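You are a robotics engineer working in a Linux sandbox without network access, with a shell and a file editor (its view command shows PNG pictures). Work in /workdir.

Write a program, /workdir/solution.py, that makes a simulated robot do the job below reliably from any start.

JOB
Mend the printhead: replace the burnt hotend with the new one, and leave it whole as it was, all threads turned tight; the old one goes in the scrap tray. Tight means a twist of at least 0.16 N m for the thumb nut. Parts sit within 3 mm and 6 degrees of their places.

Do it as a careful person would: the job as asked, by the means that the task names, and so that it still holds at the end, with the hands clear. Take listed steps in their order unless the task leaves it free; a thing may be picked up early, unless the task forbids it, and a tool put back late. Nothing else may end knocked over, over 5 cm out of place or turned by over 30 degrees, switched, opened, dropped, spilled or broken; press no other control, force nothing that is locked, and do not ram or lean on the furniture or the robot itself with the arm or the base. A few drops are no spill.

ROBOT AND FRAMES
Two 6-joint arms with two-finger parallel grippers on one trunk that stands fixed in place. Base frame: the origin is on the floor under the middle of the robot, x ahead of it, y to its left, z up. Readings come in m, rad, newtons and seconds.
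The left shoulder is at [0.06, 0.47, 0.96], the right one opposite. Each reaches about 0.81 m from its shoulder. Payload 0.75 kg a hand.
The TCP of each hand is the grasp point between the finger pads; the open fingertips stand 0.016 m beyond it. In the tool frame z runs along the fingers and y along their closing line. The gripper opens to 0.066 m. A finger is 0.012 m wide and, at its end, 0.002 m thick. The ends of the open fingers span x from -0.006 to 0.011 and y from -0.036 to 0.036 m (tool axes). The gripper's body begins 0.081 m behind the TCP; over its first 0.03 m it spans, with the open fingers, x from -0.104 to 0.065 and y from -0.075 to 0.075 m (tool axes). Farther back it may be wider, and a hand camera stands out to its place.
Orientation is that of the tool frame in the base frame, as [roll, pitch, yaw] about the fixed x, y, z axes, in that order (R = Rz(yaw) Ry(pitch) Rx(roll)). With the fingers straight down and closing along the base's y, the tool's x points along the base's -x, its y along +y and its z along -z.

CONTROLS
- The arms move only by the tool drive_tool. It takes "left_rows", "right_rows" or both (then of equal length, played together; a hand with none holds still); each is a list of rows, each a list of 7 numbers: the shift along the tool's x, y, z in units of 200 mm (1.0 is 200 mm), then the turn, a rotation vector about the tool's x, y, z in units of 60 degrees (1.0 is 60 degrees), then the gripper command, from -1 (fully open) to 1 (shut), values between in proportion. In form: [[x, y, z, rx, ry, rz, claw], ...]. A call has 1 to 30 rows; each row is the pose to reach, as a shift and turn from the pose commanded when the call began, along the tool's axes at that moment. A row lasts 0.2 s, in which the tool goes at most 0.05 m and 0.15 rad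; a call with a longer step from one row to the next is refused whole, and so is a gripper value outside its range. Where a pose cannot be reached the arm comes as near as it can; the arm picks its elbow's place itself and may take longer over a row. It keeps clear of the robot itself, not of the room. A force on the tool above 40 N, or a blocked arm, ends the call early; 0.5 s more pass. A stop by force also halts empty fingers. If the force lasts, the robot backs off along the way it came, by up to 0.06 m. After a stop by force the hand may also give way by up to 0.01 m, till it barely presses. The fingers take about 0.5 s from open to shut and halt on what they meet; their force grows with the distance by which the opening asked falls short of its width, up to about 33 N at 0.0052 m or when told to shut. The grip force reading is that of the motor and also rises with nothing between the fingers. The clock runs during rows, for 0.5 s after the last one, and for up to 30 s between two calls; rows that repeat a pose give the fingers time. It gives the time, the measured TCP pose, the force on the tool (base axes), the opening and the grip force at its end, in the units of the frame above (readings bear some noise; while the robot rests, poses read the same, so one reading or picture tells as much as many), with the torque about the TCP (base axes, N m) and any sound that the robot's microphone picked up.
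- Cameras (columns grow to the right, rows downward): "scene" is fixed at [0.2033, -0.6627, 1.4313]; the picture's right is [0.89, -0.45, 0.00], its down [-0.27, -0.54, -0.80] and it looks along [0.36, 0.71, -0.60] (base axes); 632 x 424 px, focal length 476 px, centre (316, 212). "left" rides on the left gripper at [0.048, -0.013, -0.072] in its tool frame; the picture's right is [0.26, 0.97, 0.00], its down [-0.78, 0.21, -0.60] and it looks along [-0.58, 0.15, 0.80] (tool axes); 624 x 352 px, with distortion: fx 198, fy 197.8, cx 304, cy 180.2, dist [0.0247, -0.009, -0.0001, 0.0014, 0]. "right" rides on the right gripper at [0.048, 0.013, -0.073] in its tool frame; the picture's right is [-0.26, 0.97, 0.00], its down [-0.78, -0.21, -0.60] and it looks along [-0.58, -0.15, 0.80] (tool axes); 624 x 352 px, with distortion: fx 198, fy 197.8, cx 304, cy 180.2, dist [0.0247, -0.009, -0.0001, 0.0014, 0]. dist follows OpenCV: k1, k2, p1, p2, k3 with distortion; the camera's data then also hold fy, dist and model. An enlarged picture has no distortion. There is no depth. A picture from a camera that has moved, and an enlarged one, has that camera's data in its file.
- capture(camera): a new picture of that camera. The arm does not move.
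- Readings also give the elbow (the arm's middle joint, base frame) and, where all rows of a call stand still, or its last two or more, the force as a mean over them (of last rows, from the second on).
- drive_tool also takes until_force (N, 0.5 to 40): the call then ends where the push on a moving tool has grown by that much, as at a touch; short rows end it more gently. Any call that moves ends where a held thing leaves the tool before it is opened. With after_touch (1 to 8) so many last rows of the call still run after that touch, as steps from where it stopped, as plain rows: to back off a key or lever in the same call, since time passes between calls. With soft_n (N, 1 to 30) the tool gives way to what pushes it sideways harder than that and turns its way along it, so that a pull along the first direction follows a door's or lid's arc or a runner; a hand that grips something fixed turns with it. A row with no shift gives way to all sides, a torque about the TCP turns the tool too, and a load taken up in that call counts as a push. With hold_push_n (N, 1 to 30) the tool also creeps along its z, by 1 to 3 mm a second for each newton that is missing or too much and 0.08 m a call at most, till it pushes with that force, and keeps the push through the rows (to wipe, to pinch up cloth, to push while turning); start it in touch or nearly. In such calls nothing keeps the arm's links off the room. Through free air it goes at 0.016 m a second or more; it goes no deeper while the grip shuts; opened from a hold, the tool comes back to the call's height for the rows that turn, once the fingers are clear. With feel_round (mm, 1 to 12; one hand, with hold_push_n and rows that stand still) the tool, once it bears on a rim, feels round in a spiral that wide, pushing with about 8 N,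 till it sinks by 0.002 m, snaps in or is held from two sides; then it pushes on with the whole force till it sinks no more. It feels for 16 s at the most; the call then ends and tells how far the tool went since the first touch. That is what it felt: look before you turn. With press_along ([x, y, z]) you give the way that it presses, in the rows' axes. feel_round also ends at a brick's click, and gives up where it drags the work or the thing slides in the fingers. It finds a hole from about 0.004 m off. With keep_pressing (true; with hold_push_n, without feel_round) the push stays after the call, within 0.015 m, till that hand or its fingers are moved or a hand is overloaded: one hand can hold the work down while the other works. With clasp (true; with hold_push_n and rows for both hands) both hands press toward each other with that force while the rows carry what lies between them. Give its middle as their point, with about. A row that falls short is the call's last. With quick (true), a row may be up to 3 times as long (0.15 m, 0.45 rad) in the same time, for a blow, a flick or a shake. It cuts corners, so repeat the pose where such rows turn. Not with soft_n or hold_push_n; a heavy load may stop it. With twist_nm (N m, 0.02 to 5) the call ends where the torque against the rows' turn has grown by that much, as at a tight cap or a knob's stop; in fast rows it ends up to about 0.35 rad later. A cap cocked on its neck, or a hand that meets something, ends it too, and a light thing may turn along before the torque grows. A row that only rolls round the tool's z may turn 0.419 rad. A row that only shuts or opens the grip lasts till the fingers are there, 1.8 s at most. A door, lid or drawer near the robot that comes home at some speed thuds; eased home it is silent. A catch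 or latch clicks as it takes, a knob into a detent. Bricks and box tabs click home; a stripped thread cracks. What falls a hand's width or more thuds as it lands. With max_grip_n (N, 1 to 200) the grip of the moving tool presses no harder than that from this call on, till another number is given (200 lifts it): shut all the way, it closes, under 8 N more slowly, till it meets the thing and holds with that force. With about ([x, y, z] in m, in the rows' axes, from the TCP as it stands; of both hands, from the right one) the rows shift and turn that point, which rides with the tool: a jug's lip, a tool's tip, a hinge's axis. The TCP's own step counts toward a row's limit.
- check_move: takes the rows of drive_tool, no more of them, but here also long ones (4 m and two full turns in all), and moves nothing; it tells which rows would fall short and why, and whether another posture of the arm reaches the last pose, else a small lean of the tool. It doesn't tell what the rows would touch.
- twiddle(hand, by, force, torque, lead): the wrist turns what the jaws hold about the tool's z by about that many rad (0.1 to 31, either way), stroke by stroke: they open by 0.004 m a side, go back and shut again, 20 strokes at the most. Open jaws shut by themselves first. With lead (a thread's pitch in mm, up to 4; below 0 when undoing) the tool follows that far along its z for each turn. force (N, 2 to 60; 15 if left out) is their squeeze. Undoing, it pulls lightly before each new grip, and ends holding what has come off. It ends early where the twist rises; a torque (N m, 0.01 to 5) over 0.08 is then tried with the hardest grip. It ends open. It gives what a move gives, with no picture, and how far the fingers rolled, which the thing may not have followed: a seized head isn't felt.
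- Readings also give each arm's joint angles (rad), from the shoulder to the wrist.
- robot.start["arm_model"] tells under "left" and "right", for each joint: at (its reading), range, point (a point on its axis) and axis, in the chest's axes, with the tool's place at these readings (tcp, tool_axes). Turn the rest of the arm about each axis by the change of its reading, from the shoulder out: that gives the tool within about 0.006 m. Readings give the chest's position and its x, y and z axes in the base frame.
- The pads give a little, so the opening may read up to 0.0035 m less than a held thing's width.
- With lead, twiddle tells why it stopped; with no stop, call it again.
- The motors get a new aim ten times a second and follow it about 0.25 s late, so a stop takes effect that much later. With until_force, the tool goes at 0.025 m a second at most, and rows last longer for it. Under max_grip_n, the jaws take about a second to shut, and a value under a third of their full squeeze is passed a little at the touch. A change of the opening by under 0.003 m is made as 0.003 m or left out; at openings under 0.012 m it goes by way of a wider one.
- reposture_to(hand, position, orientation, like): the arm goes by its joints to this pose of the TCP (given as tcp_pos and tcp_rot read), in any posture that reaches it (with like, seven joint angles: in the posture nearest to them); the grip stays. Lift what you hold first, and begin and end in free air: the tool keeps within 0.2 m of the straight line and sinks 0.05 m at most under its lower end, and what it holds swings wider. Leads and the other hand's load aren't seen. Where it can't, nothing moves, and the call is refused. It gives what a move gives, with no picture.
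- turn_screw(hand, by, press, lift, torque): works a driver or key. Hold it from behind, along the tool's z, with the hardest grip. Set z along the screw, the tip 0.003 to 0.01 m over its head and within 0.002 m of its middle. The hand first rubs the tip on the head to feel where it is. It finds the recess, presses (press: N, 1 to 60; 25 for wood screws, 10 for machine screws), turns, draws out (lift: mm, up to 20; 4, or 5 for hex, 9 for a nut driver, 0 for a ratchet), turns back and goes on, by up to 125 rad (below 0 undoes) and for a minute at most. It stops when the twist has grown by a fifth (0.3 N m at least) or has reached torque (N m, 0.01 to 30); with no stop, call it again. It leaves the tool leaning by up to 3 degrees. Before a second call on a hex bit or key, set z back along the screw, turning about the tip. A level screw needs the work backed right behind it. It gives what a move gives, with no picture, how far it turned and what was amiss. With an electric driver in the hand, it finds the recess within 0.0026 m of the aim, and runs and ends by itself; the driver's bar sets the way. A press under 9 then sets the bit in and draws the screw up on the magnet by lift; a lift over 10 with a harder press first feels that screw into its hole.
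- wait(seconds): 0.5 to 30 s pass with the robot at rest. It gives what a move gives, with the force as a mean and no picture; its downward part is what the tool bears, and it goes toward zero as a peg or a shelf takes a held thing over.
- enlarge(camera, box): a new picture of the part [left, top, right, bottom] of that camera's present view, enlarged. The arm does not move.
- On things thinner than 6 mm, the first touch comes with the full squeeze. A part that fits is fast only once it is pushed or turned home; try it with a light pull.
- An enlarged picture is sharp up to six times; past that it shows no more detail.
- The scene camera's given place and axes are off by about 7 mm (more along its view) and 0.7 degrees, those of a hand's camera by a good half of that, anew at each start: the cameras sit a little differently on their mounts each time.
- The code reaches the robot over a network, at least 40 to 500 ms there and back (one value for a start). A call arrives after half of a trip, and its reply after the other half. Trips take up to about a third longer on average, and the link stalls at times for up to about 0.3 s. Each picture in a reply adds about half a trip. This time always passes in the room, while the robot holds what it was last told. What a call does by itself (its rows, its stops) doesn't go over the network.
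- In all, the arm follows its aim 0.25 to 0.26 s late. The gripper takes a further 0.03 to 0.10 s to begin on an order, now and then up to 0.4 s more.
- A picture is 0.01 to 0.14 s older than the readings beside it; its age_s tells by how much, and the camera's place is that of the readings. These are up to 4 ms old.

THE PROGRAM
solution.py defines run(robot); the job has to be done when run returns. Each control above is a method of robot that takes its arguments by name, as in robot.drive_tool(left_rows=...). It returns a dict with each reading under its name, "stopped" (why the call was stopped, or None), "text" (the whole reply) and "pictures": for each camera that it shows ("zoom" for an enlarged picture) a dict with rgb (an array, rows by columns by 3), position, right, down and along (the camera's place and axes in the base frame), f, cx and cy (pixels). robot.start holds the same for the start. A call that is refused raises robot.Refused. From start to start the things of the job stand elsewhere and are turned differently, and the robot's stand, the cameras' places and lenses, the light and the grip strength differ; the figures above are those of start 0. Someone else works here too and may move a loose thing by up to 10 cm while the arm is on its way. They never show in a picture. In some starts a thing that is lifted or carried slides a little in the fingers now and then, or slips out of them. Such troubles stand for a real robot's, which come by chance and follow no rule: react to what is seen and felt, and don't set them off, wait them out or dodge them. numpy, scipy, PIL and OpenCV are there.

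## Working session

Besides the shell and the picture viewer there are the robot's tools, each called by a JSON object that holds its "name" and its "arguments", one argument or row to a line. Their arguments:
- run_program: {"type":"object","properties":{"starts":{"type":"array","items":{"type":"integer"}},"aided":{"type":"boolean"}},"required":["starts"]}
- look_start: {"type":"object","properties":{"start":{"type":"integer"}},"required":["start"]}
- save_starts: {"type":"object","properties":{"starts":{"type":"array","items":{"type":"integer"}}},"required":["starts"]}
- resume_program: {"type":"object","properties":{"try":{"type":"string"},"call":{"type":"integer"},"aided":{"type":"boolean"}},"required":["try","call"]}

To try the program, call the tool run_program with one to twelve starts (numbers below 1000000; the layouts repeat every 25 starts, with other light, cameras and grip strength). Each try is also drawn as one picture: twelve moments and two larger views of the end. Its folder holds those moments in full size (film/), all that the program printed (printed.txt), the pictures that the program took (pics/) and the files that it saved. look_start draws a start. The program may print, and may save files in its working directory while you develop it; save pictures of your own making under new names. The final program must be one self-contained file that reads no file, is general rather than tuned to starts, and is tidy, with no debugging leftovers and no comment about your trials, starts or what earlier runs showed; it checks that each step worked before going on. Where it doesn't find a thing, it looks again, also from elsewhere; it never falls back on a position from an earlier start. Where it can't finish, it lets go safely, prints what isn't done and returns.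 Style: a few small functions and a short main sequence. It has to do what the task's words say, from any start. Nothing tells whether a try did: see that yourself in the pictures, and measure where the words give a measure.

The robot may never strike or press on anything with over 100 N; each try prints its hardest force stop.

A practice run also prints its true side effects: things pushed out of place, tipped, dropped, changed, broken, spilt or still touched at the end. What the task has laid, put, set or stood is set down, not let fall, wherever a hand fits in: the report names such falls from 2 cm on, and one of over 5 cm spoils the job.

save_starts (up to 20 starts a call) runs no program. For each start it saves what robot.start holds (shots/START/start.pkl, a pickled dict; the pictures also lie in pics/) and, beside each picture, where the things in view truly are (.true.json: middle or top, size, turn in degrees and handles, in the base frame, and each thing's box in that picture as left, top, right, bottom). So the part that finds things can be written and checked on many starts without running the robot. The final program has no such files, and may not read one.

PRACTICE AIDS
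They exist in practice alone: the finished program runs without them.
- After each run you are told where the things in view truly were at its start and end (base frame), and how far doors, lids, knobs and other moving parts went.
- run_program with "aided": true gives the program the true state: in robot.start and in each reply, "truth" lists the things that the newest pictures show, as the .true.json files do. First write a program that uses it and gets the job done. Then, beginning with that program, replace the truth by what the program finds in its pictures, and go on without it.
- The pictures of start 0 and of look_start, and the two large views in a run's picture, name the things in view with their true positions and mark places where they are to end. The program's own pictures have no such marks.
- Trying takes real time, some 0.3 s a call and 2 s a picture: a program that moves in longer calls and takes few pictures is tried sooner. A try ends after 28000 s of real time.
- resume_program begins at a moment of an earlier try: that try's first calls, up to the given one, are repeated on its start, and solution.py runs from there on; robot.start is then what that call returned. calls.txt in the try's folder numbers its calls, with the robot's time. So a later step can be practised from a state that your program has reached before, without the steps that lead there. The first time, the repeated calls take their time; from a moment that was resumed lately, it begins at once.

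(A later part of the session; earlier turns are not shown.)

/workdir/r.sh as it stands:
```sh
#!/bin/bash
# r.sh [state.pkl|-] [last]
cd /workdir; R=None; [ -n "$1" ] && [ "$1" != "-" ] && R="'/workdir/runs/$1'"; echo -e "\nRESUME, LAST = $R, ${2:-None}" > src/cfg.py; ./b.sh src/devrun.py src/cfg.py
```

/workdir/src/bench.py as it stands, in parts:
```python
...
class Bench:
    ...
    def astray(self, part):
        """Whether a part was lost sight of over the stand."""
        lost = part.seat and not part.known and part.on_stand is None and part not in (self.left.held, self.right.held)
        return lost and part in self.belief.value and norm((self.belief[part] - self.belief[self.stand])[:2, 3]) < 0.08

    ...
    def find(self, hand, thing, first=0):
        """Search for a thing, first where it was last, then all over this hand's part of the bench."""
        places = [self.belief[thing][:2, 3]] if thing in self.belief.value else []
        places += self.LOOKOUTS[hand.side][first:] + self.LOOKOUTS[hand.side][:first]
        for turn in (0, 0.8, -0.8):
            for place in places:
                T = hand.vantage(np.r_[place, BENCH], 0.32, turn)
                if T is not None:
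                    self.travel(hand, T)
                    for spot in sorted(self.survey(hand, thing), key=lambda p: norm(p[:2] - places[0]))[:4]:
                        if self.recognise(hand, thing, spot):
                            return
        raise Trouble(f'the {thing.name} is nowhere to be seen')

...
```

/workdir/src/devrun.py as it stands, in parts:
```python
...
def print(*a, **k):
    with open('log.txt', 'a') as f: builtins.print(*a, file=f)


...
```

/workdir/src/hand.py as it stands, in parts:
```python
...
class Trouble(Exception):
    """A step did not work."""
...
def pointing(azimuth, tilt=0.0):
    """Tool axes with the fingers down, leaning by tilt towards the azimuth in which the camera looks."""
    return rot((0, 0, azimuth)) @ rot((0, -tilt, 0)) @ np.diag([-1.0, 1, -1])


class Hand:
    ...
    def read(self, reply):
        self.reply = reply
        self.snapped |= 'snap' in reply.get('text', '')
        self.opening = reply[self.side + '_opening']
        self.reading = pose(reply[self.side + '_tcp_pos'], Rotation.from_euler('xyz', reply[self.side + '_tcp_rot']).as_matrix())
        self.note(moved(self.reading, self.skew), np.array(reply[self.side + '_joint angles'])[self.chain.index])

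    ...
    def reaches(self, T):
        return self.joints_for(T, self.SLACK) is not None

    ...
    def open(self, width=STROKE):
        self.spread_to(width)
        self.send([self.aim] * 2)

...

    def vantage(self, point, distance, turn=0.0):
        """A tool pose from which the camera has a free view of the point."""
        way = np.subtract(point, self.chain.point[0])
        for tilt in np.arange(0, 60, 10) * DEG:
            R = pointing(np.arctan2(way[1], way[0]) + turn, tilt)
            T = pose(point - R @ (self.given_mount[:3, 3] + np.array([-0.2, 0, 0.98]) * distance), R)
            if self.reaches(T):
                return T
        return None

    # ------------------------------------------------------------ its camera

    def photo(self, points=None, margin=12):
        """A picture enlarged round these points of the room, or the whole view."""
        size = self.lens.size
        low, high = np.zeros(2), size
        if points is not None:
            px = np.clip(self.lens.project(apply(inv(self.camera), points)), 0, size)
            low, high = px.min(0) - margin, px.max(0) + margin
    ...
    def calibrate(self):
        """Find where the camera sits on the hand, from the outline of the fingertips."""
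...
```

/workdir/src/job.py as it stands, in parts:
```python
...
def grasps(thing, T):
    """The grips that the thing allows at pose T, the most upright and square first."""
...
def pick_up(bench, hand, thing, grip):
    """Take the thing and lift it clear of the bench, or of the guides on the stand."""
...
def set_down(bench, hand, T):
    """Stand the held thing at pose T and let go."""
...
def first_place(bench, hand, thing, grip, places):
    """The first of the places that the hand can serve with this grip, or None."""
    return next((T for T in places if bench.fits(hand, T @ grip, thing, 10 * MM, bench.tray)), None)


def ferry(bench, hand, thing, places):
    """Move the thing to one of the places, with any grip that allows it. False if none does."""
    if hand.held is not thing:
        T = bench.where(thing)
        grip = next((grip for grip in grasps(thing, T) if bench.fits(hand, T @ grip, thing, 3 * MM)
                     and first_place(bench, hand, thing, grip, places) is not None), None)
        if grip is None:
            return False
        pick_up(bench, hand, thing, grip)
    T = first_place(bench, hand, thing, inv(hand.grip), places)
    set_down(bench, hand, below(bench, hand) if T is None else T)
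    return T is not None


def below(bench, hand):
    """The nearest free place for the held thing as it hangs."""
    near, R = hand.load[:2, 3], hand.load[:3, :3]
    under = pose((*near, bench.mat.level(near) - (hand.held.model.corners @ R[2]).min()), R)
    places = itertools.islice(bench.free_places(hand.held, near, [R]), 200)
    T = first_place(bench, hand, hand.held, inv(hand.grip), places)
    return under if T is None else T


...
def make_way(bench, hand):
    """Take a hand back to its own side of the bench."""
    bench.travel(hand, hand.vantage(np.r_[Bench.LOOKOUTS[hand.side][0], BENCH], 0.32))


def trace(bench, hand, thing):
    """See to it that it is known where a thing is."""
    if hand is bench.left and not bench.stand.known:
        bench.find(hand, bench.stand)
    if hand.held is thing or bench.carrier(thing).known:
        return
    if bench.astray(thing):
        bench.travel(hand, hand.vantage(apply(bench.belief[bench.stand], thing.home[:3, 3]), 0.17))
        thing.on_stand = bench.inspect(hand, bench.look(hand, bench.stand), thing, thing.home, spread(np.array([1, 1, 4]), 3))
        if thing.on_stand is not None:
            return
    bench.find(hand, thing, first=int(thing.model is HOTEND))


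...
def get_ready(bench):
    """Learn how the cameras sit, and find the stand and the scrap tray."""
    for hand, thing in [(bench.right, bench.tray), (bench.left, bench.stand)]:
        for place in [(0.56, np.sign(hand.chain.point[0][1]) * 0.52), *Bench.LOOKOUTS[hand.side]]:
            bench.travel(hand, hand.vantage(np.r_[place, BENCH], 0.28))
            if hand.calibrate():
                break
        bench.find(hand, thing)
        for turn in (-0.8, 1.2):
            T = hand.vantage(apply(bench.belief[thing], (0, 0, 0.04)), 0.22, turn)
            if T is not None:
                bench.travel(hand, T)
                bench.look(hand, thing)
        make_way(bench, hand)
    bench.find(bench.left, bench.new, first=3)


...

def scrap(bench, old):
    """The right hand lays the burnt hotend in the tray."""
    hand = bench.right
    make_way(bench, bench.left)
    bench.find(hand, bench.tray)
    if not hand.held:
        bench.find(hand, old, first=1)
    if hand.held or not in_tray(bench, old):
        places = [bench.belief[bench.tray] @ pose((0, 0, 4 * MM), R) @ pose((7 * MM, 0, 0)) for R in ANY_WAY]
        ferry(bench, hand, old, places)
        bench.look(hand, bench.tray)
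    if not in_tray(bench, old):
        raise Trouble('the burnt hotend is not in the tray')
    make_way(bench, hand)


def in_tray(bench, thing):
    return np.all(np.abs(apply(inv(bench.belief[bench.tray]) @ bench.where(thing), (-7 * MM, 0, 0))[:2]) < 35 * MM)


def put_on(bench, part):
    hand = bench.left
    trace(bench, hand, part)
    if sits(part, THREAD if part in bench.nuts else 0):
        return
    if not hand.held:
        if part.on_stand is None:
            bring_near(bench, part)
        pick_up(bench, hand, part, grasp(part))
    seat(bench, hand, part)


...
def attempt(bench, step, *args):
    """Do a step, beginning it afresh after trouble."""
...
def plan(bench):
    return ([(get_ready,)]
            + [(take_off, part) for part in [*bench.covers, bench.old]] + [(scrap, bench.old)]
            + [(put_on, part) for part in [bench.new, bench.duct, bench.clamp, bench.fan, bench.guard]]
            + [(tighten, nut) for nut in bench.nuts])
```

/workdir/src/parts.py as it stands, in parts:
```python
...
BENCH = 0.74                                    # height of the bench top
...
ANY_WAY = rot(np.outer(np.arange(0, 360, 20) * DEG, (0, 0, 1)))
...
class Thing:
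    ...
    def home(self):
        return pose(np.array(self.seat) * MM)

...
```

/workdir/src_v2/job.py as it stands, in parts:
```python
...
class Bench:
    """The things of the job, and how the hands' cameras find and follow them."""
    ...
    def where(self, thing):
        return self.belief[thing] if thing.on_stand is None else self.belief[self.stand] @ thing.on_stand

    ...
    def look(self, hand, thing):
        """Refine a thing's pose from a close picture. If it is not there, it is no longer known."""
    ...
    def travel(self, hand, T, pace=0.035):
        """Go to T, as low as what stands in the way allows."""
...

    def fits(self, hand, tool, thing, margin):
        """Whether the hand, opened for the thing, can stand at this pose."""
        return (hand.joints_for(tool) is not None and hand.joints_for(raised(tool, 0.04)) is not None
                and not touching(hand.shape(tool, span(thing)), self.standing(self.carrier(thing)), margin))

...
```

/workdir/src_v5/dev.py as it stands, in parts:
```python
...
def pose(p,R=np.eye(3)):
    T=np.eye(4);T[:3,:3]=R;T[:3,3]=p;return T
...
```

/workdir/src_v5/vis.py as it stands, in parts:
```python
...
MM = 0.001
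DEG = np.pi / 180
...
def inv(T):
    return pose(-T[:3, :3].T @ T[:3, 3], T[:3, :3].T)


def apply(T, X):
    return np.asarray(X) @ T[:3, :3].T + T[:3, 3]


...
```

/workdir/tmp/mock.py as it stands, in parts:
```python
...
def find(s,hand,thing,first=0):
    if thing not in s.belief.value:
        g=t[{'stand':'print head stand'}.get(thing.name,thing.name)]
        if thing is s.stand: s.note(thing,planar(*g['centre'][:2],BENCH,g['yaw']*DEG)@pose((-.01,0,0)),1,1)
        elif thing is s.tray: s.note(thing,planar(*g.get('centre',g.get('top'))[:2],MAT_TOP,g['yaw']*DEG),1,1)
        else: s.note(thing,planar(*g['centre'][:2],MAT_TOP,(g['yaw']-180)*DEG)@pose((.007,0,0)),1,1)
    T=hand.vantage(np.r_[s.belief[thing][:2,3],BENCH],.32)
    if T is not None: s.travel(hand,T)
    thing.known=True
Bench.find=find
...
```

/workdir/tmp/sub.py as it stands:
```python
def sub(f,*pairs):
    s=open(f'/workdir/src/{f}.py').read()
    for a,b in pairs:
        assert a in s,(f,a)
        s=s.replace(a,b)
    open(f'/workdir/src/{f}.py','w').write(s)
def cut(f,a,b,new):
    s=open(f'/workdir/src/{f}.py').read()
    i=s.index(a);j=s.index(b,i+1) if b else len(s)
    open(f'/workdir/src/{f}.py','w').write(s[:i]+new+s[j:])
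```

```bash
cd /workdir && grep -n "match.*stand" runs/028_start11/log.txt | head -8 | cut -c1-140; cat > tmp/e2.py <<'E'
from sub import *
sub('bench',
("""                T = hand.vantage(np.r_[place, BENCH], 0.32, turn)
                if T is not None:
                    self.travel(hand, T)
""","""                if self.face(hand, np.r_[place, BENCH], 0.32, turn):
"""),
("""    def fits(self, hand""",'''    def face(self, hand, point, distance, turn=0.0):
        """Take the hand to where its camera has a free view of the point. False if there is no such place."""
        way = np.subtract(point, hand.chain.point[0])
        for tilt in np.arange(0, 60, 10) * DEG:
            R = pointing(np.arctan2(way[1], way[0]) + turn, tilt)
            T = pose(point - R @ (hand.given_mount[:3, 3] + np.array([-0.2, 0, 0.98]) * distance), R)
            if hand.reaches(T):
                self.travel(hand, T)
                return True
        return False

    def fits(self, hand'''))
cut('hand','    def vantage(','    # ------------------------------------------------------------ its camera','')
sub('job',
("bench.travel(hand, hand.vantage(np.r_[Bench.LOOKOUTS[hand.side][0], BENCH], 0.32))","bench.face(hand, np.r_[Bench.LOOKOUTS[hand.side][0], BENCH], 0.32)"),
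("""    if bench.astray(thing):
        bench.travel(hand, hand.vantage(apply(bench.belief[bench.stand], thing.home[:3, 3]), 0.17))
""","""    if bench.astray(thing) and bench.face(hand, apply(bench.belief[bench.stand], thing.home[:3, 3]), 0.17):
"""),
("""            bench.travel(hand, hand.vantage(np.r_[place, BENCH], 0.28))
            if hand.calibrate():
""","""            if bench.face(hand, np.r_[place, BENCH], 0.28) and hand.calibrate():
"""),
("""            T = hand.vantage(apply(bench.belief[thing], (0, 0, 0.04)), 0.22, turn)
            if T is not None:
                bench.travel(hand, T)
""","""            if bench.face(hand, apply(bench.belief[thing], (0, 0, 0.04)), 0.22, turn):
"""))
cut('job','def ferry(','def below(','''def take_for(bench, hand, thing, places):
    """Pick the thing up with a grip that serves one of the places. False if none does."""
    if hand.held is not thing:
        T = bench.where(thing)
        grip = next((grip for grip in grasps(thing, T) if bench.fits(hand, T @ grip, thing, 3 * MM)
                     and first_place(bench, hand, thing, grip, places) is not None), None)
        if grip is not None:
            pick_up(bench, hand, thing, grip)
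    return hand.held is thing


def ferry(bench, hand, thing, places):
    """Move the thing to one of the places. False if that can't be done."""
    if not take_for(bench, hand, thing, places):
        return False
    T = first_place(bench, hand, thing, inv(hand.grip), places)
    set_down(bench, hand, below(bench, hand) if T is None else T)
    return T is not None


''')
cut('job','def scrap(','def put_on(','''def scrap(bench, old):
    """The right hand lays the burnt hotend in the tray."""
    def places():
        return [bench.belief[bench.tray] @ pose((0, 0, 4 * MM), R) @ pose((7 * MM, 0, 0)) for R in ANY_WAY]

    def in_tray():
        middle = apply(inv(bench.belief[bench.tray]) @ bench.where(old), (-7 * MM, 0, 0))
        return not hand.held and np.abs(middle[:2]).max() < 35 * MM

    hand = bench.right
    make_way(bench, bench.left)
    bench.find(hand, bench.tray)
    if not hand.held:
        bench.find(hand, old, first=1)
    if not in_tray() and take_for(bench, hand, old, places()):
        bench.find(hand, bench.tray)
        ferry(bench, hand, old, places())
        make_way(bench, hand)
        bench.look(hand, bench.tray)
    if not in_tray():
        raise Trouble('the burnt hotend is not in the tray')
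    make_way(bench, hand)


''')
open('/workdir/src/job.py','a').write('''

def let_go(bench, hand):
    """Set down what a hand still holds, and draw it clear."""
    with contextlib.suppress(Trouble):
        if hand.held:
            set_down(bench, hand, below(bench, hand))
    with contextlib.suppress(Trouble):
        make_way(bench, hand)


def run(robot):
    bench = Bench(robot)
    steps = plan(bench)
    try:
        while steps:
            attempt(bench, *steps[0])
            del steps[0]
        print('The printhead is mended.')
    except Trouble as trouble:
        print(f'Giving up: {trouble}. Not done:')
        for step, *things in steps:
            print(' ', step.__name__.replace('_', ' '), *(thing.name for thing in things))
    for hand in (bench.left, bench.right):
        let_go(bench, hand)
''')
sub('devrun',("    make_way(bench, bench.left)\n    builtins","    for hand in (bench.left, bench.right): let_go(bench, hand)\n    builtins"))
E
PYTHONPATH=tmp python3 tmp/e2.py; grep -n vantage src/{vis,est,parts,hand,bench,job,devrun}.py
python3 - <<'E'
s=open('/workdir/tmp/mock.py').read()
s=s.replace("""    T=hand.vantage(np.r_[s.belief[thing][:2,3],BENCH],.32)
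    if T is not None: s.travel(hand,T)
""","""    s.face(hand,np.r_[s.belief[thing][:2,3],BENCH],.32)
""")
open('/workdir/tmp/mock.py','w').write(s)
E
./r.sh - && (cd tmp && python3 mock.py 0 5 10 21 2>&1 | cut -c1-220)
```

```text
2:  match 5 stand 0.97 [-0.   -0.    1.01] [ 0.01 -0.68  0.  ] f=302
4:  match 7 stand 0.95 [-0.16 -0.02 -0.63] [ 0.08 -0.07 -0.05] f=384
5:  match 9 stand 0.97 [0.22 0.05 0.1 ] [-0.23  0.09  0.13] f=408
7:  match 11 stand 0.94 [ 0.29  1.98 -0.34] [ 0.04 -0.04 -0.12] f=297
8:  match 13 stand 0.96 [ 0.01 -0.02 -0.11] [-0.   -0.04 -0.05] f=275
10:  match 32 stand 0.92 [-0.75  0.51 -0.22] [-0.08  0.18  0.13] f=282
16:  match 41 stand 0.97 [0.14 0.39 0.44] [-0.04 -0.07  0.15] f=386
17:  match 43 stand 0.96 [-0.17  0.16  0.14] [0.02 0.01 0.01] f=356
0 [0.48 0.37] (43, 49) (49, 48) (59, 38) (45, 23) (48, 55) (56, 47) (48, 6) [48.  6.] r tilt 25 az 0 [66.  5.] l tilt 45 az 244 [53. 19.] l tilt 0 az 0 517 215 7.4
5 [0.57 0.29] (45, 34) (46, 29) (49, 41) (57, 41) (51, 49) (46, 25) (49, 6) [49.  6.] r tilt 30 az 0 [66.  7.] l tilt 45 az 244 [49. 10.] l tilt 0 az 0 521 217 12.3
10 [0.53 0.28] (44, 39) (43, 30) (52, 41) (60, 40) (48, 49) (64, 32) (47, 6) [47.  6.] r tilt 25 az 0 [64.  3.] l tilt 45 az 240 [47.  6.] l tilt 0 az 0 518 216 11.7
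21 [0.59 0.29] (47, 34) (48, 29) (52, 41) (45, 23) (62, 41) (45, 45) (48, 6) [48.  6.] r tilt 25 az 0 [65.  5.] l tilt 40 az 244 [48.  9.] l tilt 0 az 0 516 215 12.9
```

{"name": "run_program", "arguments": {
  "starts": [6,7,8,9,10,12,13,14,15,16],
  "aided": true
}}

```text
start 6: the program ran to its end; ended at 1335 s after 428 calls; force stops 0; side effects: none; picture: runs/029_start6/film.png
truly, at the start (base frame, m): print head stand middle [0.501, 0.302, 0.782], turned -84.0 degrees; new hotend middle [0.653, 0.049, 0.76], turned 92.0 degrees; clamp plate middle [0.5, 0.312, 0.788], turned -84.0 degrees; heat sink fan middle [0.5, 0.312, 0.799], turned -84.0 degrees; fan guard middle [0.5, 0.312, 0.811], turned -84.0 degrees; air duct middle [0.495, 0.35, 0.776], turned -84.0 degrees; thumb nut middle [0.522, 0.294, 0.821], turned -84.0 degrees; thumb nut middle [0.478, 0.329, 0.821], turned -84.0 degrees; scrap tray top [0.651, -0.333, 0.752], turned -90.0 degrees; print head board middle [0.582, -0.138, 0.744], turned -90.0 degrees
truly, at the end (base frame, m): print head stand middle [0.5, 0.302, 0.782], turned -85.0 degrees; new hotend middle [0.709, 0.088, 0.76], turned 94.0 degrees; clamp plate middle [0.585, 0.426, 0.744], turned -84.0 degrees; heat sink fan middle [0.464, 0.484, 0.747], turned -84.0 degrees; fan guard middle [0.605, 0.336, 0.744], turned -84.0 degrees; air duct middle [0.537, 0.19, 0.755], turned -84.0 degrees; thumb nut middle [0.451, 0.423, 0.746], turned -92.0 degrees; thumb nut middle [0.51, 0.422, 0.746], turned -56.0 degrees; burnt hotend middle [0.645, -0.331, 0.764], turned 158.0 degrees; scrap tray top [0.651, -0.334, 0.752], turned -90.0 degrees; scrap tray middle [0.651, -0.334, 0.763], turned -90.0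 degrees; print head board middle [0.582, -0.138, 0.744], turned -90.0 degrees; print head leaflet middle [0.857, -0.13, 0.873], turned -90.0 degrees
CRASH 428 Trouble('the left hand cannot get hold of the new hotend')

start 7: the program ran to its end; ended at 845 s after 438 calls; force stops 0; side effects: ph nut1 is still touched; picture: runs/029_start7/film.png
truly, at the start (base frame, m): print head stand middle [0.578, 0.309, 0.782], turned -109.0 degrees; new hotend middle [0.667, 0.101, 0.76], turned 92.0 degrees; clamp plate middle [0.581, 0.319, 0.788], turned -109.0 degrees; heat sink fan middle [0.581, 0.319, 0.799], turned -109.0 degrees; fan guard middle [0.581, 0.319, 0.811], turned -109.0 degrees; air duct middle [0.594, 0.356, 0.776], turned -109.0 degrees; thumb nut middle [0.594, 0.293, 0.821], turned -109.0 degrees; thumb nut middle [0.569, 0.344, 0.821], turned -109.0 degrees; scrap tray top [0.665, -0.281, 0.752], turned -90.0 degrees; print head board middle [0.596, -0.086, 0.744], turned -90.0 degrees
truly, at the end (base frame, m): print head stand middle [0.625, 0.313, 0.782], turned -87.0 degrees; clamp plate middle [0.625, 0.323, 0.788], turned -87.0 degrees; heat sink fan middle [0.625, 0.323, 0.799], turned -87.0 degrees; fan guard middle [0.625, 0.322, 0.811], turned -87.0 degrees; air duct middle [0.623, 0.362, 0.776], turned -87.0 degrees; thumb nut middle [0.469, 0.365, 0.758], turned -152.0 degrees; thumb nut middle [0.468, 0.318, 0.746], turned -120.0 degrees; burnt hotend middle [0.66, -0.271, 0.764], turned 121.0 degrees; scrap tray top [0.665, -0.281, 0.752], turned -90.0 degrees; scrap tray middle [0.665, -0.281, 0.763], turned -90.0 degrees; print head board middle [0.596, -0.086, 0.744], turned -90.0 degrees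; print head leaflet middle [0.862, -0.1, 0.873], turned -90.0 degrees
CRASH 438 Trouble('the left hand cannot reach [0.64 0.29 0.85]')

start 8: the program ran to its end; ended at 1979 s after 991 calls; force stops 0; side effects: none; picture: runs/029_start8/film.png
truly, at the start (base frame, m): print head stand middle [0.579, 0.365, 0.782], turned -66.0 degrees; new hotend middle [0.644, 0.031, 0.76], turned 94.0 degrees; clamp plate middle [0.575, 0.374, 0.788], turned -66.0 degrees; heat sink fan middle [0.575, 0.374, 0.799], turned -66.0 degrees; fan guard middle [0.575, 0.374, 0.811], turned -66.0 degrees; air duct middle [0.559, 0.41, 0.776], turned -66.0 degrees; thumb nut middle [0.601, 0.364, 0.821], turned -66.0 degrees; thumb nut middle [0.548, 0.384, 0.821], turned -66.0 degrees; burnt hotend middle [0.572, 0.381, 0.772], turned 137.0 degrees; scrap tray top [0.656, -0.351, 0.752], turned -88.0 degrees; print head board middle [0.58, -0.158, 0.744], turned -88.0 degrees
truly, at the end (base frame, m): print head stand middle [0.575, 0.366, 0.782], turned -65.0 degrees; clamp plate middle [0.496, 0.337, 0.744], turned -94.0 degrees; heat sink fan middle [0.571, 0.375, 0.799], turned -65.0 degrees; fan guard middle [0.572, 0.375, 0.788], turned -65.0 degrees; air duct middle [0.555, 0.41, 0.776], turned -65.0 degrees; thumb nut middle [0.449, 0.355, 0.746], turned -33.0 degrees; thumb nut middle [0.469, 0.435, 0.746], turned -72.0 degrees; burnt hotend middle [0.658, -0.341, 0.764], turned 69.0 degrees; scrap tray top [0.656, -0.351, 0.752], turned -88.0 degrees; scrap tray middle [0.656, -0.351, 0.763], turned -88.0 degrees; print head board middle [0.58, -0.159, 0.744], turned -88.0 degrees; print head leaflet middle [0.862, -0.15, 0.873],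 turned -90.0 degrees
CRASH 991 Trouble('the fan guard is nowhere to be seen')

start 9: the program ran to its end; ended at 1096 s after 539 calls; force stops 0; side effects: none; picture: runs/029_start9/film.png
truly, at the start (base frame, m): print head stand middle [0.507, 0.298, 0.782], turned -127.0 degrees; new hotend middle [0.664, 0.068, 0.76], turned 91.0 degrees; clamp plate middle [0.513, 0.306, 0.788], turned -127.0 degrees; heat sink fan middle [0.513, 0.306, 0.799], turned -127.0 degrees; fan guard middle [0.513, 0.306, 0.811], turned -127.0 degrees; air duct middle [0.537, 0.337, 0.776], turned -127.0 degrees; thumb nut middle [0.517, 0.278, 0.821], turned -127.0 degrees; thumb nut middle [0.509, 0.334, 0.821], turned -127.0 degrees; scrap tray top [0.661, -0.314, 0.752], turned -90.0 degrees; print head board middle [0.592, -0.118, 0.744], turned -90.0 degrees
truly, at the end (base frame, m): print head stand middle [0.506, 0.299, 0.782], turned -127.0 degrees; clamp plate middle [0.513, 0.307, 0.788], turned -127.0 degrees; heat sink fan middle [0.513, 0.307, 0.799], turned -127.0 degrees; fan guard middle [0.513, 0.307, 0.811], turned -127.0 degrees; air duct middle [0.536, 0.338, 0.776], turned -127.0 degrees; thumb nut middle [0.516, 0.279, 0.821], turned -156.0 degrees; thumb nut middle [0.509, 0.335, 0.821], turned -163.0 degrees; burnt hotend middle [0.65, -0.307, 0.764], turned 155.0 degrees; scrap tray top [0.661, -0.314, 0.752], turned -90.0 degrees; scrap tray middle [0.661, -0.314, 0.763], turned -90.0 degrees; print head board middle [0.592, -0.118, 0.744], turned -90.0 degrees; print head leaflet middle [0.862, -0.15, 0.873], turned -90.0 degrees
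DONE 539 1095.8

start 10: the program ran to its end; ended at 978 s after 542 calls; force stops 0; side effects: none; picture: runs/029_start10/film.png
truly, at the start (base frame, m): print head stand middle [0.533, 0.273, 0.782], turned -91.0 degrees; new hotend middle [0.643, 0.034, 0.76], turned 93.0 degrees; clamp plate middle [0.533, 0.283, 0.788], turned -91.0 degrees; heat sink fan middle [0.533, 0.283, 0.799], turned -91.0 degrees; fan guard middle [0.533, 0.283, 0.811], turned -91.0 degrees; air duct middle [0.534, 0.322, 0.776], turned -91.0 degrees; thumb nut middle [0.552, 0.263, 0.821], turned -91.0 degrees; thumb nut middle [0.513, 0.304, 0.821], turned -91.0 degrees; scrap tray top [0.652, -0.348, 0.752], turned -89.0 degrees; print head board middle [0.577, -0.155, 0.744], turned -89.0 degrees
truly, at the end (base frame, m): print head stand middle [0.526, 0.277, 0.782], turned -90.0 degrees; clamp plate middle [0.527, 0.287, 0.788], turned -90.0 degrees; heat sink fan middle [0.526, 0.287, 0.799], turned -91.0 degrees; fan guard middle [0.526, 0.287, 0.811], turned -90.0 degrees; air duct middle [0.526, 0.326, 0.776], turned -90.0 degrees; thumb nut middle [0.546, 0.267, 0.821], turned -79.0 degrees; thumb nut middle [0.506, 0.307, 0.821], turned -77.0 degrees; burnt hotend middle [0.645, -0.343, 0.764], turned 149.0 degrees; scrap tray top [0.652, -0.348, 0.752], turned -89.0 degrees; scrap tray middle [0.652, -0.348, 0.763], turned -89.0 degrees; print head board middle [0.577, -0.155, 0.744], turned -89.0 degrees; print head leaflet middle [0.859, -0.118, 0.873], turned -89.0 degrees
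DONE 542 978.0

start 12: the program ran to its end; ended at 1075 s after 502 calls; force stops 0; side effects: none; picture: runs/029_start12/film.png
truly, at the start (base frame, m): print head stand middle [0.467, 0.356, 0.782], turned -106.0 degrees; new hotend middle [0.647, 0.059, 0.76], turned 91.0 degrees; clamp plate middle [0.47, 0.366, 0.788], turned -106.0 degrees; heat sink fan middle [0.47, 0.366, 0.799], turned -106.0 degrees; fan guard middle [0.47, 0.366, 0.811], turned -106.0 degrees; air duct middle [0.481, 0.403, 0.776], turned -106.0 degrees; thumb nut middle [0.484, 0.341, 0.821], turned -106.0 degrees; thumb nut middle [0.456, 0.39, 0.821], turned -106.0 degrees; scrap tray top [0.644, -0.323, 0.752], turned -90.0 degrees; print head board middle [0.576, -0.127, 0.744], turned -90.0 degrees
truly, at the end (base frame, m): print head stand middle [0.472, 0.364, 0.782], turned -103.0 degrees; clamp plate middle [0.474, 0.374, 0.788], turned -103.0 degrees; heat sink fan middle [0.474, 0.374, 0.799], turned -103.0 degrees; fan guard middle [0.474, 0.374, 0.811], turned -103.0 degrees; air duct middle [0.483, 0.412, 0.776], turned -103.0 degrees; thumb nut middle [0.49, 0.35, 0.821], turned -106.0 degrees; thumb nut middle [0.46, 0.398, 0.821], turned -120.0 degrees; burnt hotend middle [0.636, -0.319, 0.764], turned 162.0 degrees; scrap tray top [0.644, -0.323, 0.752], turned -90.0 degrees; scrap tray middle [0.644, -0.323, 0.763], turned -90.0 degrees; print head board middle [0.576, -0.127, 0.744], turned -90.0 degrees; print head leaflet middle [0.847, -0.162, 0.873], turned -90.0 degrees
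DONE 502 1075.1

start 13: the program ran to its end; ended at 1133 s after 613 calls; force stops 0; side effects: none; picture: runs/029_start13/film.png
truly, at the start (base frame, m): print head stand middle [0.503, 0.291, 0.782], turned -90.0 degrees; new hotend middle [0.653, 0.046, 0.76], turned 91.0 degrees; clamp plate middle [0.503, 0.301, 0.788], turned -90.0 degrees; heat sink fan middle [0.503, 0.301, 0.799], turned -90.0 degrees; fan guard middle [0.503, 0.301, 0.811], turned -90.0 degrees; air duct middle [0.503, 0.34, 0.776], turned -90.0 degrees; thumb nut middle [0.523, 0.281, 0.821], turned -90.0 degrees; thumb nut middle [0.483, 0.321, 0.821], turned -90.0 degrees; scrap tray top [0.646, -0.336, 0.752], turned -91.0 degrees; print head board middle [0.58, -0.14, 0.744], turned -91.0 degrees
truly, at the end (base frame, m): print head stand middle [0.5, 0.282, 0.782], turned -84.0 degrees; clamp plate middle [0.499, 0.292, 0.788], turned -83.0 degrees; heat sink fan middle [0.499, 0.292, 0.799], turned -83.0 degrees; fan guard middle [0.499, 0.292, 0.811], turned -83.0 degrees; air duct middle [0.495, 0.331, 0.776], turned -84.0 degrees; thumb nut middle [0.521, 0.274, 0.821], turned 58.0 degrees; thumb nut middle [0.477, 0.31, 0.821], turned -62.0 degrees; burnt hotend middle [0.647, -0.329, 0.764], turned 116.0 degrees; scrap tray top [0.646, -0.336, 0.752], turned -91.0 degrees; scrap tray middle [0.646, -0.336, 0.763], turned -91.0 degrees; print head board middle [0.58, -0.14, 0.744], turned -91.0 degrees; print head leaflet middle [0.862, -0.15, 0.873], turned -90.0 degrees
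DONE 613 1133.3

start 14: the program ran to its end; ended at 1129 s after 587 calls; force stops 0; side effects: none; picture: runs/029_start14/film.png
truly, at the start (base frame, m): print head stand middle [0.496, 0.305, 0.782], turned -70.0 degrees; new hotend middle [0.658, 0.061, 0.76], turned 93.0 degrees; clamp plate middle [0.492, 0.315, 0.788], turned -70.0 degrees; heat sink fan middle [0.492, 0.315, 0.799], turned -70.0 degrees; fan guard middle [0.492, 0.315, 0.811], turned -70.0 degrees; air duct middle [0.479, 0.351, 0.776], turned -70.0 degrees; thumb nut middle [0.518, 0.303, 0.821], turned -70.0 degrees; thumb nut middle [0.467, 0.327, 0.821], turned -70.0 degrees; burnt hotend middle [0.49, 0.321, 0.772], turned -162.0 degrees; scrap tray top [0.668, -0.321, 0.752], turned -89.0 degrees; print head board middle [0.593, -0.128, 0.744], turned -89.0 degrees
truly, at the end (base frame, m): print head stand middle [0.494, 0.308, 0.782], turned -70.0 degrees; new hotend middle [0.488, 0.324, 0.772], turned 77.0 degrees; clamp plate middle [0.491, 0.317, 0.788], turned -70.0 degrees; heat sink fan middle [0.491, 0.317, 0.799], turned -70.0 degrees; fan guard middle [0.491, 0.318, 0.811], turned -70.0 degrees; air duct middle [0.477, 0.354, 0.776], turned -70.0 degrees; thumb nut middle [0.516, 0.305, 0.821], turned -36.0 degrees; thumb nut middle [0.465, 0.329, 0.821], turned -33.0 degrees; burnt hotend middle [0.671, -0.311, 0.764], turned 60.0 degrees; scrap tray top [0.668, -0.321, 0.752], turned -89.0 degrees; scrap tray middle [0.668, -0.321, 0.763], turned -89.0 degrees; print head board middle [0.593, -0.128, 0.744], turned -89.0 degrees; print head leaflet middle [0.862, -0.15, 0.873], turned -90.0 degrees
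DONE 587 1128.7

start 15: the program ran to its end; ended at 960 s after 538 calls; force stops 0; side effects: none; picture: runs/029_start15/film.png
truly, at the start (base frame, m): print head stand middle [0.483, 0.403, 0.782], turned -55.0 degrees; new hotend middle [0.648, 0.037, 0.76], turned 92.0 degrees; clamp plate middle [0.478, 0.411, 0.788], turned -55.0 degrees; heat sink fan middle [0.478, 0.411, 0.799], turned -55.0 degrees; fan guard middle [0.478, 0.411, 0.811], turned -55.0 degrees; air duct middle [0.455, 0.443, 0.776], turned -55.0 degrees; thumb nut middle [0.505, 0.406, 0.821], turned -55.0 degrees; thumb nut middle [0.45, 0.416, 0.821], turned -55.0 degrees; burnt hotend middle [0.474, 0.417, 0.772], turned 150.0 degrees; scrap tray top [0.648, -0.345, 0.752], turned -90.0 degrees; print head board middle [0.578, -0.15, 0.744], turned -90.0 degrees
truly, at the end (base frame, m): print head stand middle [0.482, 0.404, 0.782], turned -56.0 degrees; new hotend middle [0.473, 0.417, 0.772], turned -172.0 degrees; clamp plate middle [0.477, 0.412, 0.788], turned -56.0 degrees; heat sink fan middle [0.477, 0.412, 0.799], turned -56.0 degrees; fan guard middle [0.477, 0.412, 0.811], turned -56.0 degrees; air duct middle [0.455, 0.444, 0.776], turned -56.0 degrees; thumb nut middle [0.505, 0.407, 0.821], turned -28.0 degrees; thumb nut middle [0.449, 0.417, 0.821], turned -18.0 degrees; burnt hotend middle [0.651, -0.357, 0.764], turned -72.0 degrees; scrap tray top [0.648, -0.345, 0.752], turned -90.0 degrees; scrap tray middle [0.648, -0.345, 0.763], turned -90.0 degrees; print head board middle [0.578, -0.15, 0.744], turned -90.0 degrees; print head leaflet middle [0.856, -0.124, 0.873], turned -89.0 degrees
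DONE 538 960.0

start 16: the program ran to its end; ended at 1134 s after 552 calls; force stops 0; side effects: none; picture: runs/029_start16/film.png
truly, at the start (base frame, m): print head stand middle [0.529, 0.385, 0.782], turned -90.0 degrees; new hotend middle [0.664, 0.05, 0.76], turned 92.0 degrees; clamp plate middle [0.529, 0.395, 0.788], turned -90.0 degrees; heat sink fan middle [0.529, 0.395, 0.799], turned -90.0 degrees; fan guard middle [0.529, 0.395, 0.811], turned -90.0 degrees; air duct middle [0.53, 0.434, 0.776], turned -90.0 degrees; thumb nut middle [0.549, 0.375, 0.821], turned -90.0 degrees; thumb nut middle [0.509, 0.415, 0.821], turned -90.0 degrees; scrap tray top [0.666, -0.332, 0.752], turned -90.0 degrees; print head board middle [0.595, -0.137, 0.744], turned -90.0 degrees
truly, at the end (base frame, m): print head stand middle [0.528, 0.388, 0.782], turned -90.0 degrees; clamp plate middle [0.529, 0.398, 0.788], turned -90.0 degrees; heat sink fan middle [0.528, 0.398, 0.799], turned -90.0 degrees; fan guard middle [0.528, 0.398, 0.811], turned -90.0 degrees; air duct middle [0.528, 0.437, 0.776], turned -90.0 degrees; thumb nut middle [0.548, 0.378, 0.821], turned -106.0 degrees; thumb nut middle [0.508, 0.418, 0.821], turned -96.0 degrees; burnt hotend middle [0.662, -0.325, 0.764], turned 110.0 degrees; scrap tray top [0.666, -0.332, 0.752], turned -90.0 degrees; scrap tray middle [0.666, -0.332, 0.763], turned -90.0 degrees; print head board middle [0.595, -0.137, 0.744], turned -90.0 degrees; print head leaflet middle [0.862, -0.15, 0.873], turned -90.0 degrees
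DONE 552 1133.8
```

```bash
cd /workdir; for s in 6 7 8 9 10 12 13 14 15 16; do echo S$s; awk '/^===/{st=$0} /Trying|  # /{print st" | "$0}' runs/029_start$s/log.txt | grep -v "twist\|snap" | cut -c1-170 | uniq -c | head -14; done
```

```text
S6
      1 === 6 take_off air duct |   # 171 ['heard: pop']
      1 === 9 put_on new hotend | Trying again: the new hotend is not where it was.
      1 === 9 put_on new hotend | Trying again: the left hand cannot get hold of the new hotend.
      1 === 9 put_on new hotend |   # 303 ['left hand out of reach, approached as far as the arm can: row 3 (row 3: joint 2 at its end (1 is at the shoulder); short by 0.006 m an
      1 === 9 put_on new hotend | Trying again: out of reach.
      1 === 9 put_on new hotend | Trying again: the left hand cannot get hold of the new hotend.
      1 === 9 put_on new hotend |   # 371 ['left hand out of reach, approached as far as the arm can: row 2 (row 2: joint 2 at its end (1 is at the shoulder); short by 0.005 m an
      1 === 9 put_on new hotend | Trying again: out of reach.
S7
      1 === 3 take_off fan guard | Trying again: the stand is not where it was.
      1 === 6 take_off air duct |   # 196 ['heard: pop']
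      5 === 14 tighten thumb nut | Trying again: the left hand cannot reach [0.64 0.29 0.85].
S8
      1 === 6 take_off air duct |   # 166 ['heard: pop']
      1 === 9 put_on new hotend |   # 233 ['stopped in row 10 (left hand): the held thing left the tool; the commanded pose is now the measured one']
      1 === 9 put_on new hotend | Trying again: stopped in row 10 (left hand): the held thing left the tool; the commanded pose is now the measured one.
      1 === 9 put_on new hotend | Trying again: the new hotend is not where it was.
      1 === 11 put_on clamp plate |   # 356 ['stopped in row 15 (left hand): the held thing left the tool; the commanded pose is now the measured one']
      1 === 11 put_on clamp plate | Trying again: stopped in row 15 (left hand): the held thing left the tool; the commanded pose is now the measured one.
      1 === 13 put_on fan guard | Trying again: the fan guard is not where it was.
      4 === 13 put_on fan guard | Trying again: the fan guard is nowhere to be seen.
S9
      1 === 6 take_off air duct |   # 155 ['heard: pop']
      1 === 14 tighten thumb nut |   # 448 ['stopped in row 15 (left hand): the torque grew by the amount asked; the commanded pose is now the measured one']
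      1 === 15 tighten thumb nut |   # 515 ['stopped in row 14 (left hand): the torque grew by the amount asked; the commanded pose is now the measured one']
S10
      1 === 6 take_off air duct |   # 158 ['heard: pop']
      1 === 14 tighten thumb nut |   # 456 ['stopped in row 13 (left hand): the torque grew by the amount asked; the commanded pose is now the measured one']
      1 === 15 tighten thumb nut |   # 524 ['stopped in row 15 (left hand): the torque grew by the amount asked; the commanded pose is now the measured one']
S12
      1 === 6 take_off air duct |   # 143 ['heard: pop']
      1 === 14 tighten thumb nut |   # 414 ['stopped in row 7 (left hand): the held thing left the tool; the commanded pose is now the measured one']
      1 === 15 tighten thumb nut |   # 481 ['stopped in row 15 (left hand): the torque grew by the amount asked; the commanded pose is now the measured one']
S13
      1 === 1 take_off thumb nut |   # 54 ['stopped in row 6 (left hand): the held thing left the tool; the commanded pose is now the measured one']
      1 === 1 take_off thumb nut | Trying again: stopped in row 6 (left hand): the held thing left the tool; the commanded pose is now the measured one.
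      1 === 1 take_off thumb nut |   # 71 ['stopped in row 8 (left hand): the held thing left the tool; the commanded pose is now the measured one']
      1 === 1 take_off thumb nut | Trying again: stopped in row 8 (left hand): the held thing left the tool; the commanded pose is now the measured one.
      1 === 6 take_off air duct |   # 206 ['heard: pop']
      1 === 8 scrap burnt hotend | Trying again: the scrap tray is not where it was.
      1 === 14 tighten thumb nut |   # 521 ['stopped in row 4 (left hand): the torque grew by the amount asked; the commanded pose is now the measured one']
      1 === 15 tighten thumb nut |   # 595 ['stopped in row 14 (left hand): the torque grew by the amount asked; the commanded pose is now the measured one']
S14
      1 === 6 take_off air duct |   # 179 ['heard: pop']
      1 === 8 scrap burnt hotend | Trying again: the burnt hotend is not where it was.
      1 === 8 scrap burnt hotend | Trying again: the scrap tray is not where it was.
      1 === 14 tighten thumb nut |   # 498 ['stopped in row 15 (left hand): the torque grew by the amount asked; the commanded pose is now the measured one']
      1 === 15 tighten thumb nut |   # 570 ['stopped in row 15 (left hand): the torque grew by the amount asked; the commanded pose is now the measured one']
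S15
      1 === 6 take_off air duct |   # 162 ['heard: pop']
      1 === 8 scrap burnt hotend | Trying again: the scrap tray is not where it was.
      1 === 14 tighten thumb nut |   # 438 ['stopped in row 13 (left hand): the torque grew by the amount asked; the commanded pose is now the measured one']
      1 === 14 tighten thumb nut |   # 459 ['stopped in row 7 (left hand): the torque grew by the amount asked; the commanded pose is now the measured one']
      1 === 15 tighten thumb nut |   # 521 ['stopped in row 13 (left hand): the torque grew by the amount asked; the commanded pose is now the measured one']
S16
      1 === 6 take_off air duct |   # 168 ['heard: pop']
      1 === 14 tighten thumb nut |   # 476 ['stopped in row 13 (left hand): the torque grew by the amount asked; the commanded pose is now the measured one']
      1 === 15 tighten thumb nut |   # 536 ['stopped in row 13 (left hand): the torque grew by the amount asked; the commanded pose is now the measured one']
```

```bash
cd /workdir && awk '/=== 9/{p=1} p' runs/029_start6/log.txt | cut -c1-200 | head -30; echo; awk '/=== 14/{p=1} p' runs/029_start7/log.txt | cut -c1-200 | head -30
```

```text
=== 9 put_on new hotend
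> pick_up call 231 t=460.3 left new hotend
  match 233 new hotend 0.08 [10.63 15.    4.67] [ 0.11 -0.45  1.57] f=696
  match 233 new hotend 0.09 [11.92 18.16  4.16] [ 0.08 -0.43  3.24] f=696
  match 233 new hotend 0.20 [26.65 38.96  4.85] [-0.13 -0.46 -1.57] f=696
> recover call 233 t=474.0 left
> recover call 236 t=480.4 right
Trying again: the new hotend is not where it was.
  survey 240 new hotend [array([710.,  90., 764.])]
  match 241 new hotend 0.92 [-0.36  0.15  0.48] [-0.15 -0.02  0.08] f=901
  recognise 241 new hotend [710.  90. 764.] True 0 [([0.709, 0.088, 0.76], 90)]
  survey 244 new hotend [array([546., 149., 756.]), array([529., 194., 756.]), array([550., 286., 756.]), array([ 747., -152.,  756.]), array([482., 543., 756.]), array([567., 542., 756.]), array([714
  match 245 new hotend 0.86 [ 0.02  0.22 -9.29] [-0.66  0.61  0.22] f=897
  recognise 245 new hotend [714.  67. 764.] True 0 [([0.709, 0.088, 0.76], 90)]
  survey 248 new hotend [array([ 614., -240.,  764.]), array([708.,  93., 764.])]
  match 249 new hotend 0.87 [-0.46  0.27 -0.67] [-0.08  0.05  0.06] f=851
  recognise 249 new hotend [708.  93. 764.] True 0 [([0.709, 0.088, 0.76], 90)]
  survey 252 new hotend [array([550., 157., 756.]), array([552., 292., 756.]), array([491., 462., 756.]), array([ 754., -156.,  756.]), array([518., 573., 756.]), array([723.,  75., 764.])]
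  match 253 new hotend 0.87 [-0.3  -0.09 -3.42] [-0.25  0.2   0.09] f=897
  recognise 253 new hotend [723.  75. 764.] True 0 [([0.709, 0.088, 0.76], 90)]
  survey 256 new hotend [array([ 618., -239.,  764.]), array([708.,  93., 764.])]
  match 257 new hotend 0.90 [-0.33  0.19 -0.41] [-0.05  0.01  0.03] f=826
  recognise 257 new hotend [708.  93. 764.] True 0 [([0.709, 0.088, 0.76], 90)]
  survey 260 new hotend [array([551., 160., 756.]), array([554., 287., 756.]), array([492., 464., 756.]), array([ 756., -154.,  756.]), array([518., 582., 756.]), array([726.,  78., 764.])]
  match 261 new hotend 0.85 [-0.29 -0.09 -1.91] [-0.14  0.08  0.11] f=898
  recognise 261 new hotend [726.  78. 764.] True 0 [([0.709, 0.088, 0.76], 90)]
  survey 264 new hotend [array([ 618., -239.,  764.]), array([707.,  94., 764.])]
  match 265 new hotend 0.88 [-0.3   0.18 -0.21] [-0.04 -0.01  0.04] f=823
  recognise 265 new hotend [707.  94. 764.] True 0 [([0.709, 0.088, 0.76], 90)]
  survey 268 new hotend [array([548., 159., 756.]), array([554., 287., 756.]), array([492., 467., 756.]), array([502., 584., 756.]), array([ 756., -155.,  756.]), array([727.,  78., 764.])]

=== 14 tighten thumb nut
> pick_up call 417 t=816.3 left thumb nut
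  match 419 thumb nut 1.00 [-0.04 -0.59  0.01] [-0.01 -0.01  0.01] f=893
  match 421 thumb nut 1.00 [-0.34  0.01 -0.26] [0.01 0.05 0.01] f=891
  load 426 thumb nut 0.99 [-0.04  0.01 -0.05] [ 0.04 -0.07 -0.  ] open 0.0224
> seat call 426 t=829.8 left thumb nut
> recover call 426 t=829.8 left
> recover call 426 t=829.8 right
Trying again: the left hand cannot reach [0.64 0.29 0.85].
> seat call 428 t=833.0 left thumb nut
> recover call 428 t=833.0 left
> recover call 428 t=833.0 right
Trying again: the left hand cannot reach [0.64 0.29 0.85].
> seat call 430 t=835.4 left thumb nut
> recover call 430 t=835.4 left
> recover call 430 t=835.4 right
Trying again: the left hand cannot reach [0.64 0.29 0.85].
> seat call 432 t=838.0 left thumb nut
> recover call 432 t=838.0 left
> recover call 432 t=838.0 right
Trying again: the left hand cannot reach [0.64 0.29 0.85].
> seat call 434 t=840.4 left thumb nut
> recover call 434 t=840.4 left
> recover call 434 t=840.4 right
Trying again: the left hand cannot reach [0.64 0.29 0.85].
> seat call 436 t=842.8 left thumb nut
> recover call 436 t=842.8 left
> recover call 436 t=842.8 right
Traceback (most recent call last):
  File "solution.py", line 1644, in run
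```

```bash
cd /workdir && awk '/=== 9/{p=1} p' runs/029_start8/log.txt | cut -c1-230 | head -75 | grep -v "on stand\|> sight\|> recover"
```

```text
=== 9 put_on new hotend
> pick_up call 220 t=447.4 left new hotend
  match 222 new hotend 0.91 [-0.82  0.02 -0.7 ] [-0.39  0.26 -0.58] f=708
  match 224 new hotend 0.84 [ 0.04  0.03 -0.23] [-0.03  0.03 -0.06] f=750
  load 232 new hotend 0.80 [-0.7   0.29  0.41] [-0.01 -0.04  0.58] open 0.0496
> set_down call 232 t=476.2 left
  # 233 ['stopped in row 10 (left hand): the held thing left the tool; the commanded pose is now the measured one']
Trying again: stopped in row 10 (left hand): the held thing left the tool; the commanded pose is now the measured one.
  survey 239 new hotend [array([388., -14., 756.]), array([ 370., -127.,  756.]), array([556., 108., 764.]), array([582.,  81., 764.])]
  recognise 240 new hotend [556. 108. 764.] False False [([0.575, 0.089, 0.76], 90)]
  match 241 new hotend 0.91 [0.09 0.02 0.77] [-0.05 -0.02  0.07] f=894
  recognise 241 new hotend [582.  81. 764.] True 0 [([0.575, 0.089, 0.76], 90)]
> pick_up call 241 t=492.0 left new hotend
  match 243 new hotend 0.80 [ 1.33 -0.08 -0.9 ] [ 0.05 -0.26  0.27] f=509
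  match 245 new hotend 0.82 [ 0.29 -0.09  0.04] [ 0.02 -0.15  0.04] f=504
  load 249 new hotend 0.87 [-1.14  1.26  1.28] [-1.94 21.94 -0.77] open 0.023
> set_down call 249 t=523.5 left
  load 251 new hotend 0.82 [ 0.09 -0.04 -0.01] [-0.24  0.03 -0.35] open 0.023
  match 255 new hotend 0.86 [-0.87 -0.84 -0.07] [ 0.18  0.09 -0.67] f=532
> pick_up call 255 t=537.6 left new hotend
  match 258 new hotend 0.74 [-0.28 -0.33  0.28] [-0.16  0.06 -0.48] f=576
  match 258 new hotend 0.77 [-0.41 -0.27  0.15] [-0.24  0.14 -1.29] f=576
  match 260 new hotend 0.74 [ 0.23 -0.31  0.28] [-0.19  0.06  0.03] f=552
  match 260 new hotend 0.74 [ 0.21 -0.32  0.26] [-0.18  0.07  0.05] f=552
  match 260 new hotend 0.75 [ 0.21 -0.32  0.26] [-0.18  0.07  0.06] f=552
Trying again: the new hotend is not where it was.
  survey 267 new hotend [array([387., 249., 756.]), array([426., 291., 756.]), array([439., 259., 756.]), array([386., 148., 756.]), array([448., 113., 764.]), array([ 375., -106.,  756.]), array([667., 117., 756.])]
  recognise 268 new hotend [448. 113. 764.] False False [([0.451, 0.18, 0.752], 90)]
  recognise 269 new hotend [386. 148. 756.] False False [([0.451, 0.18, 0.752], 90)]
  recognise 270 new hotend [439. 259. 756.] False False [([0.451, 0.18, 0.752], 90)]
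  recognise 271 new hotend [387. 249. 756.] False False [([0.451, 0.18, 0.752], 90)]
  survey 273 new hotend [array([381., 287., 756.]), array([379., 481., 756.]), array([384., 381., 756.]), array([452., 126., 764.]), array([452., 194., 756.]), array([436., 290., 756.])]
  match 274 new hotend 0.94 [ 0.83 -2.34 -0.35] [0.03 0.02 0.23] f=740
  recognise 274 new hotend [452. 194. 756.] True 0 [([0.451, 0.18, 0.752], 90)]
> pick_up call 274 t=587.1 left new hotend
  match 276 new hotend 0.84 [ 0.89  0.38 -0.14] [-0.21 -0.03  0.17] f=576
  match 278 new hotend 0.85 [0.25 0.15 0.21] [-0.18 -0.01  0.06] f=543
  load 284 new hotend 0.82 [-0.62  0.13 -0.71] [ 0.16  0.28 -0.52] open 0.023
> seat call 284 t=610.2 left new hotend
  load 288 new hotend 0.88 [-0.07 -0.12  0.03] [ 0.36 -0.25  0.27] open 0.023
  match 289 stand 0.88 [-1.57  2.8   0.99] [ 0.37  0.13 -0.15] f=351
  load 291 new hotend 0.88 [ 0.04 -0.13 -0.02] [ 0.26  0.1  -0.04] open 0.023
  match 292 stand 0.88 [-0.24 -0.05  0.27] [ 0.03 -0.    0.03] f=258
  dip 298 new hotend before [-0.42 -0.05] h 3.2 after [ 1.68 -0.02] [-0.44  0.38 -5.86] dq [  0.2  16.5   1.6  -2.4 -10.6   1.4] excess 4
  load 299 new hotend 0.91 [ 0.01 -0.05 -0.05] [ 0.01 -0.06  0.13] open 0.023
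  match 300 stand 0.88 [-0.14 -0.16 -0.06] [ 0.01 -0.03 -0.03] f=240
  match 304 stand 0.92 [ 0.09 -0.08  0.3 ] [-0.02  0.   -0.01] f=310
  inspect 304 new hotend 0.94 [ 0.03 -0.04 -0.19 -0.27 -0.1   0.95]
    new hotend at [574.88 371.07 771.9 ] -65.9 | true ([0.569, 0.381, 0.772], 119.0, 90)
== checkpoint 10 call 304 time 652.7 cpu 98 01:06:36
=== 10 put_on air duct
> pick_up call 304 t=652.7 left air duct
  match 306 air duct 0.99 [ 0.94 -0.03  1.23] [ 0.01 -0.15 -0.04] f=827
  match 308 air duct 0.98 [0.18 0.04 0.17] [ 0.   -0.02 -0.02] f=756
  load 318 air duct 0.98 [ 0.06  0.1  -0.02] [-0.21 -0.28  0.08] open 0.0512
> seat call 318 t=673.5 left air duct
  load 320 air duct 1.00 [ 0.1  -0.03 -0.37] [-0.02 -0.01 -0.02] open 0.0512
  match 321 stand 0.86 [-0.7   0.65 -0.89] [ 0.08  0.13 -0.05] f=431
  load 323 air duct 0.99 [-0.11  0.07  0.49] [0.02 0.   0.05] open 0.0512
  match 324 stand 0.85 [-0.12 -0.13 -0.05] [ 0.01  0.06 -0.03] f=343
  dip 334 air duct before [0.23 0.63] h 8.7 after [ 1.95 -0.04] [-0.17  0.23 -5.42] dq [ 0.5 27.4  1.   1.  -9.  -0.3] excess 3
```

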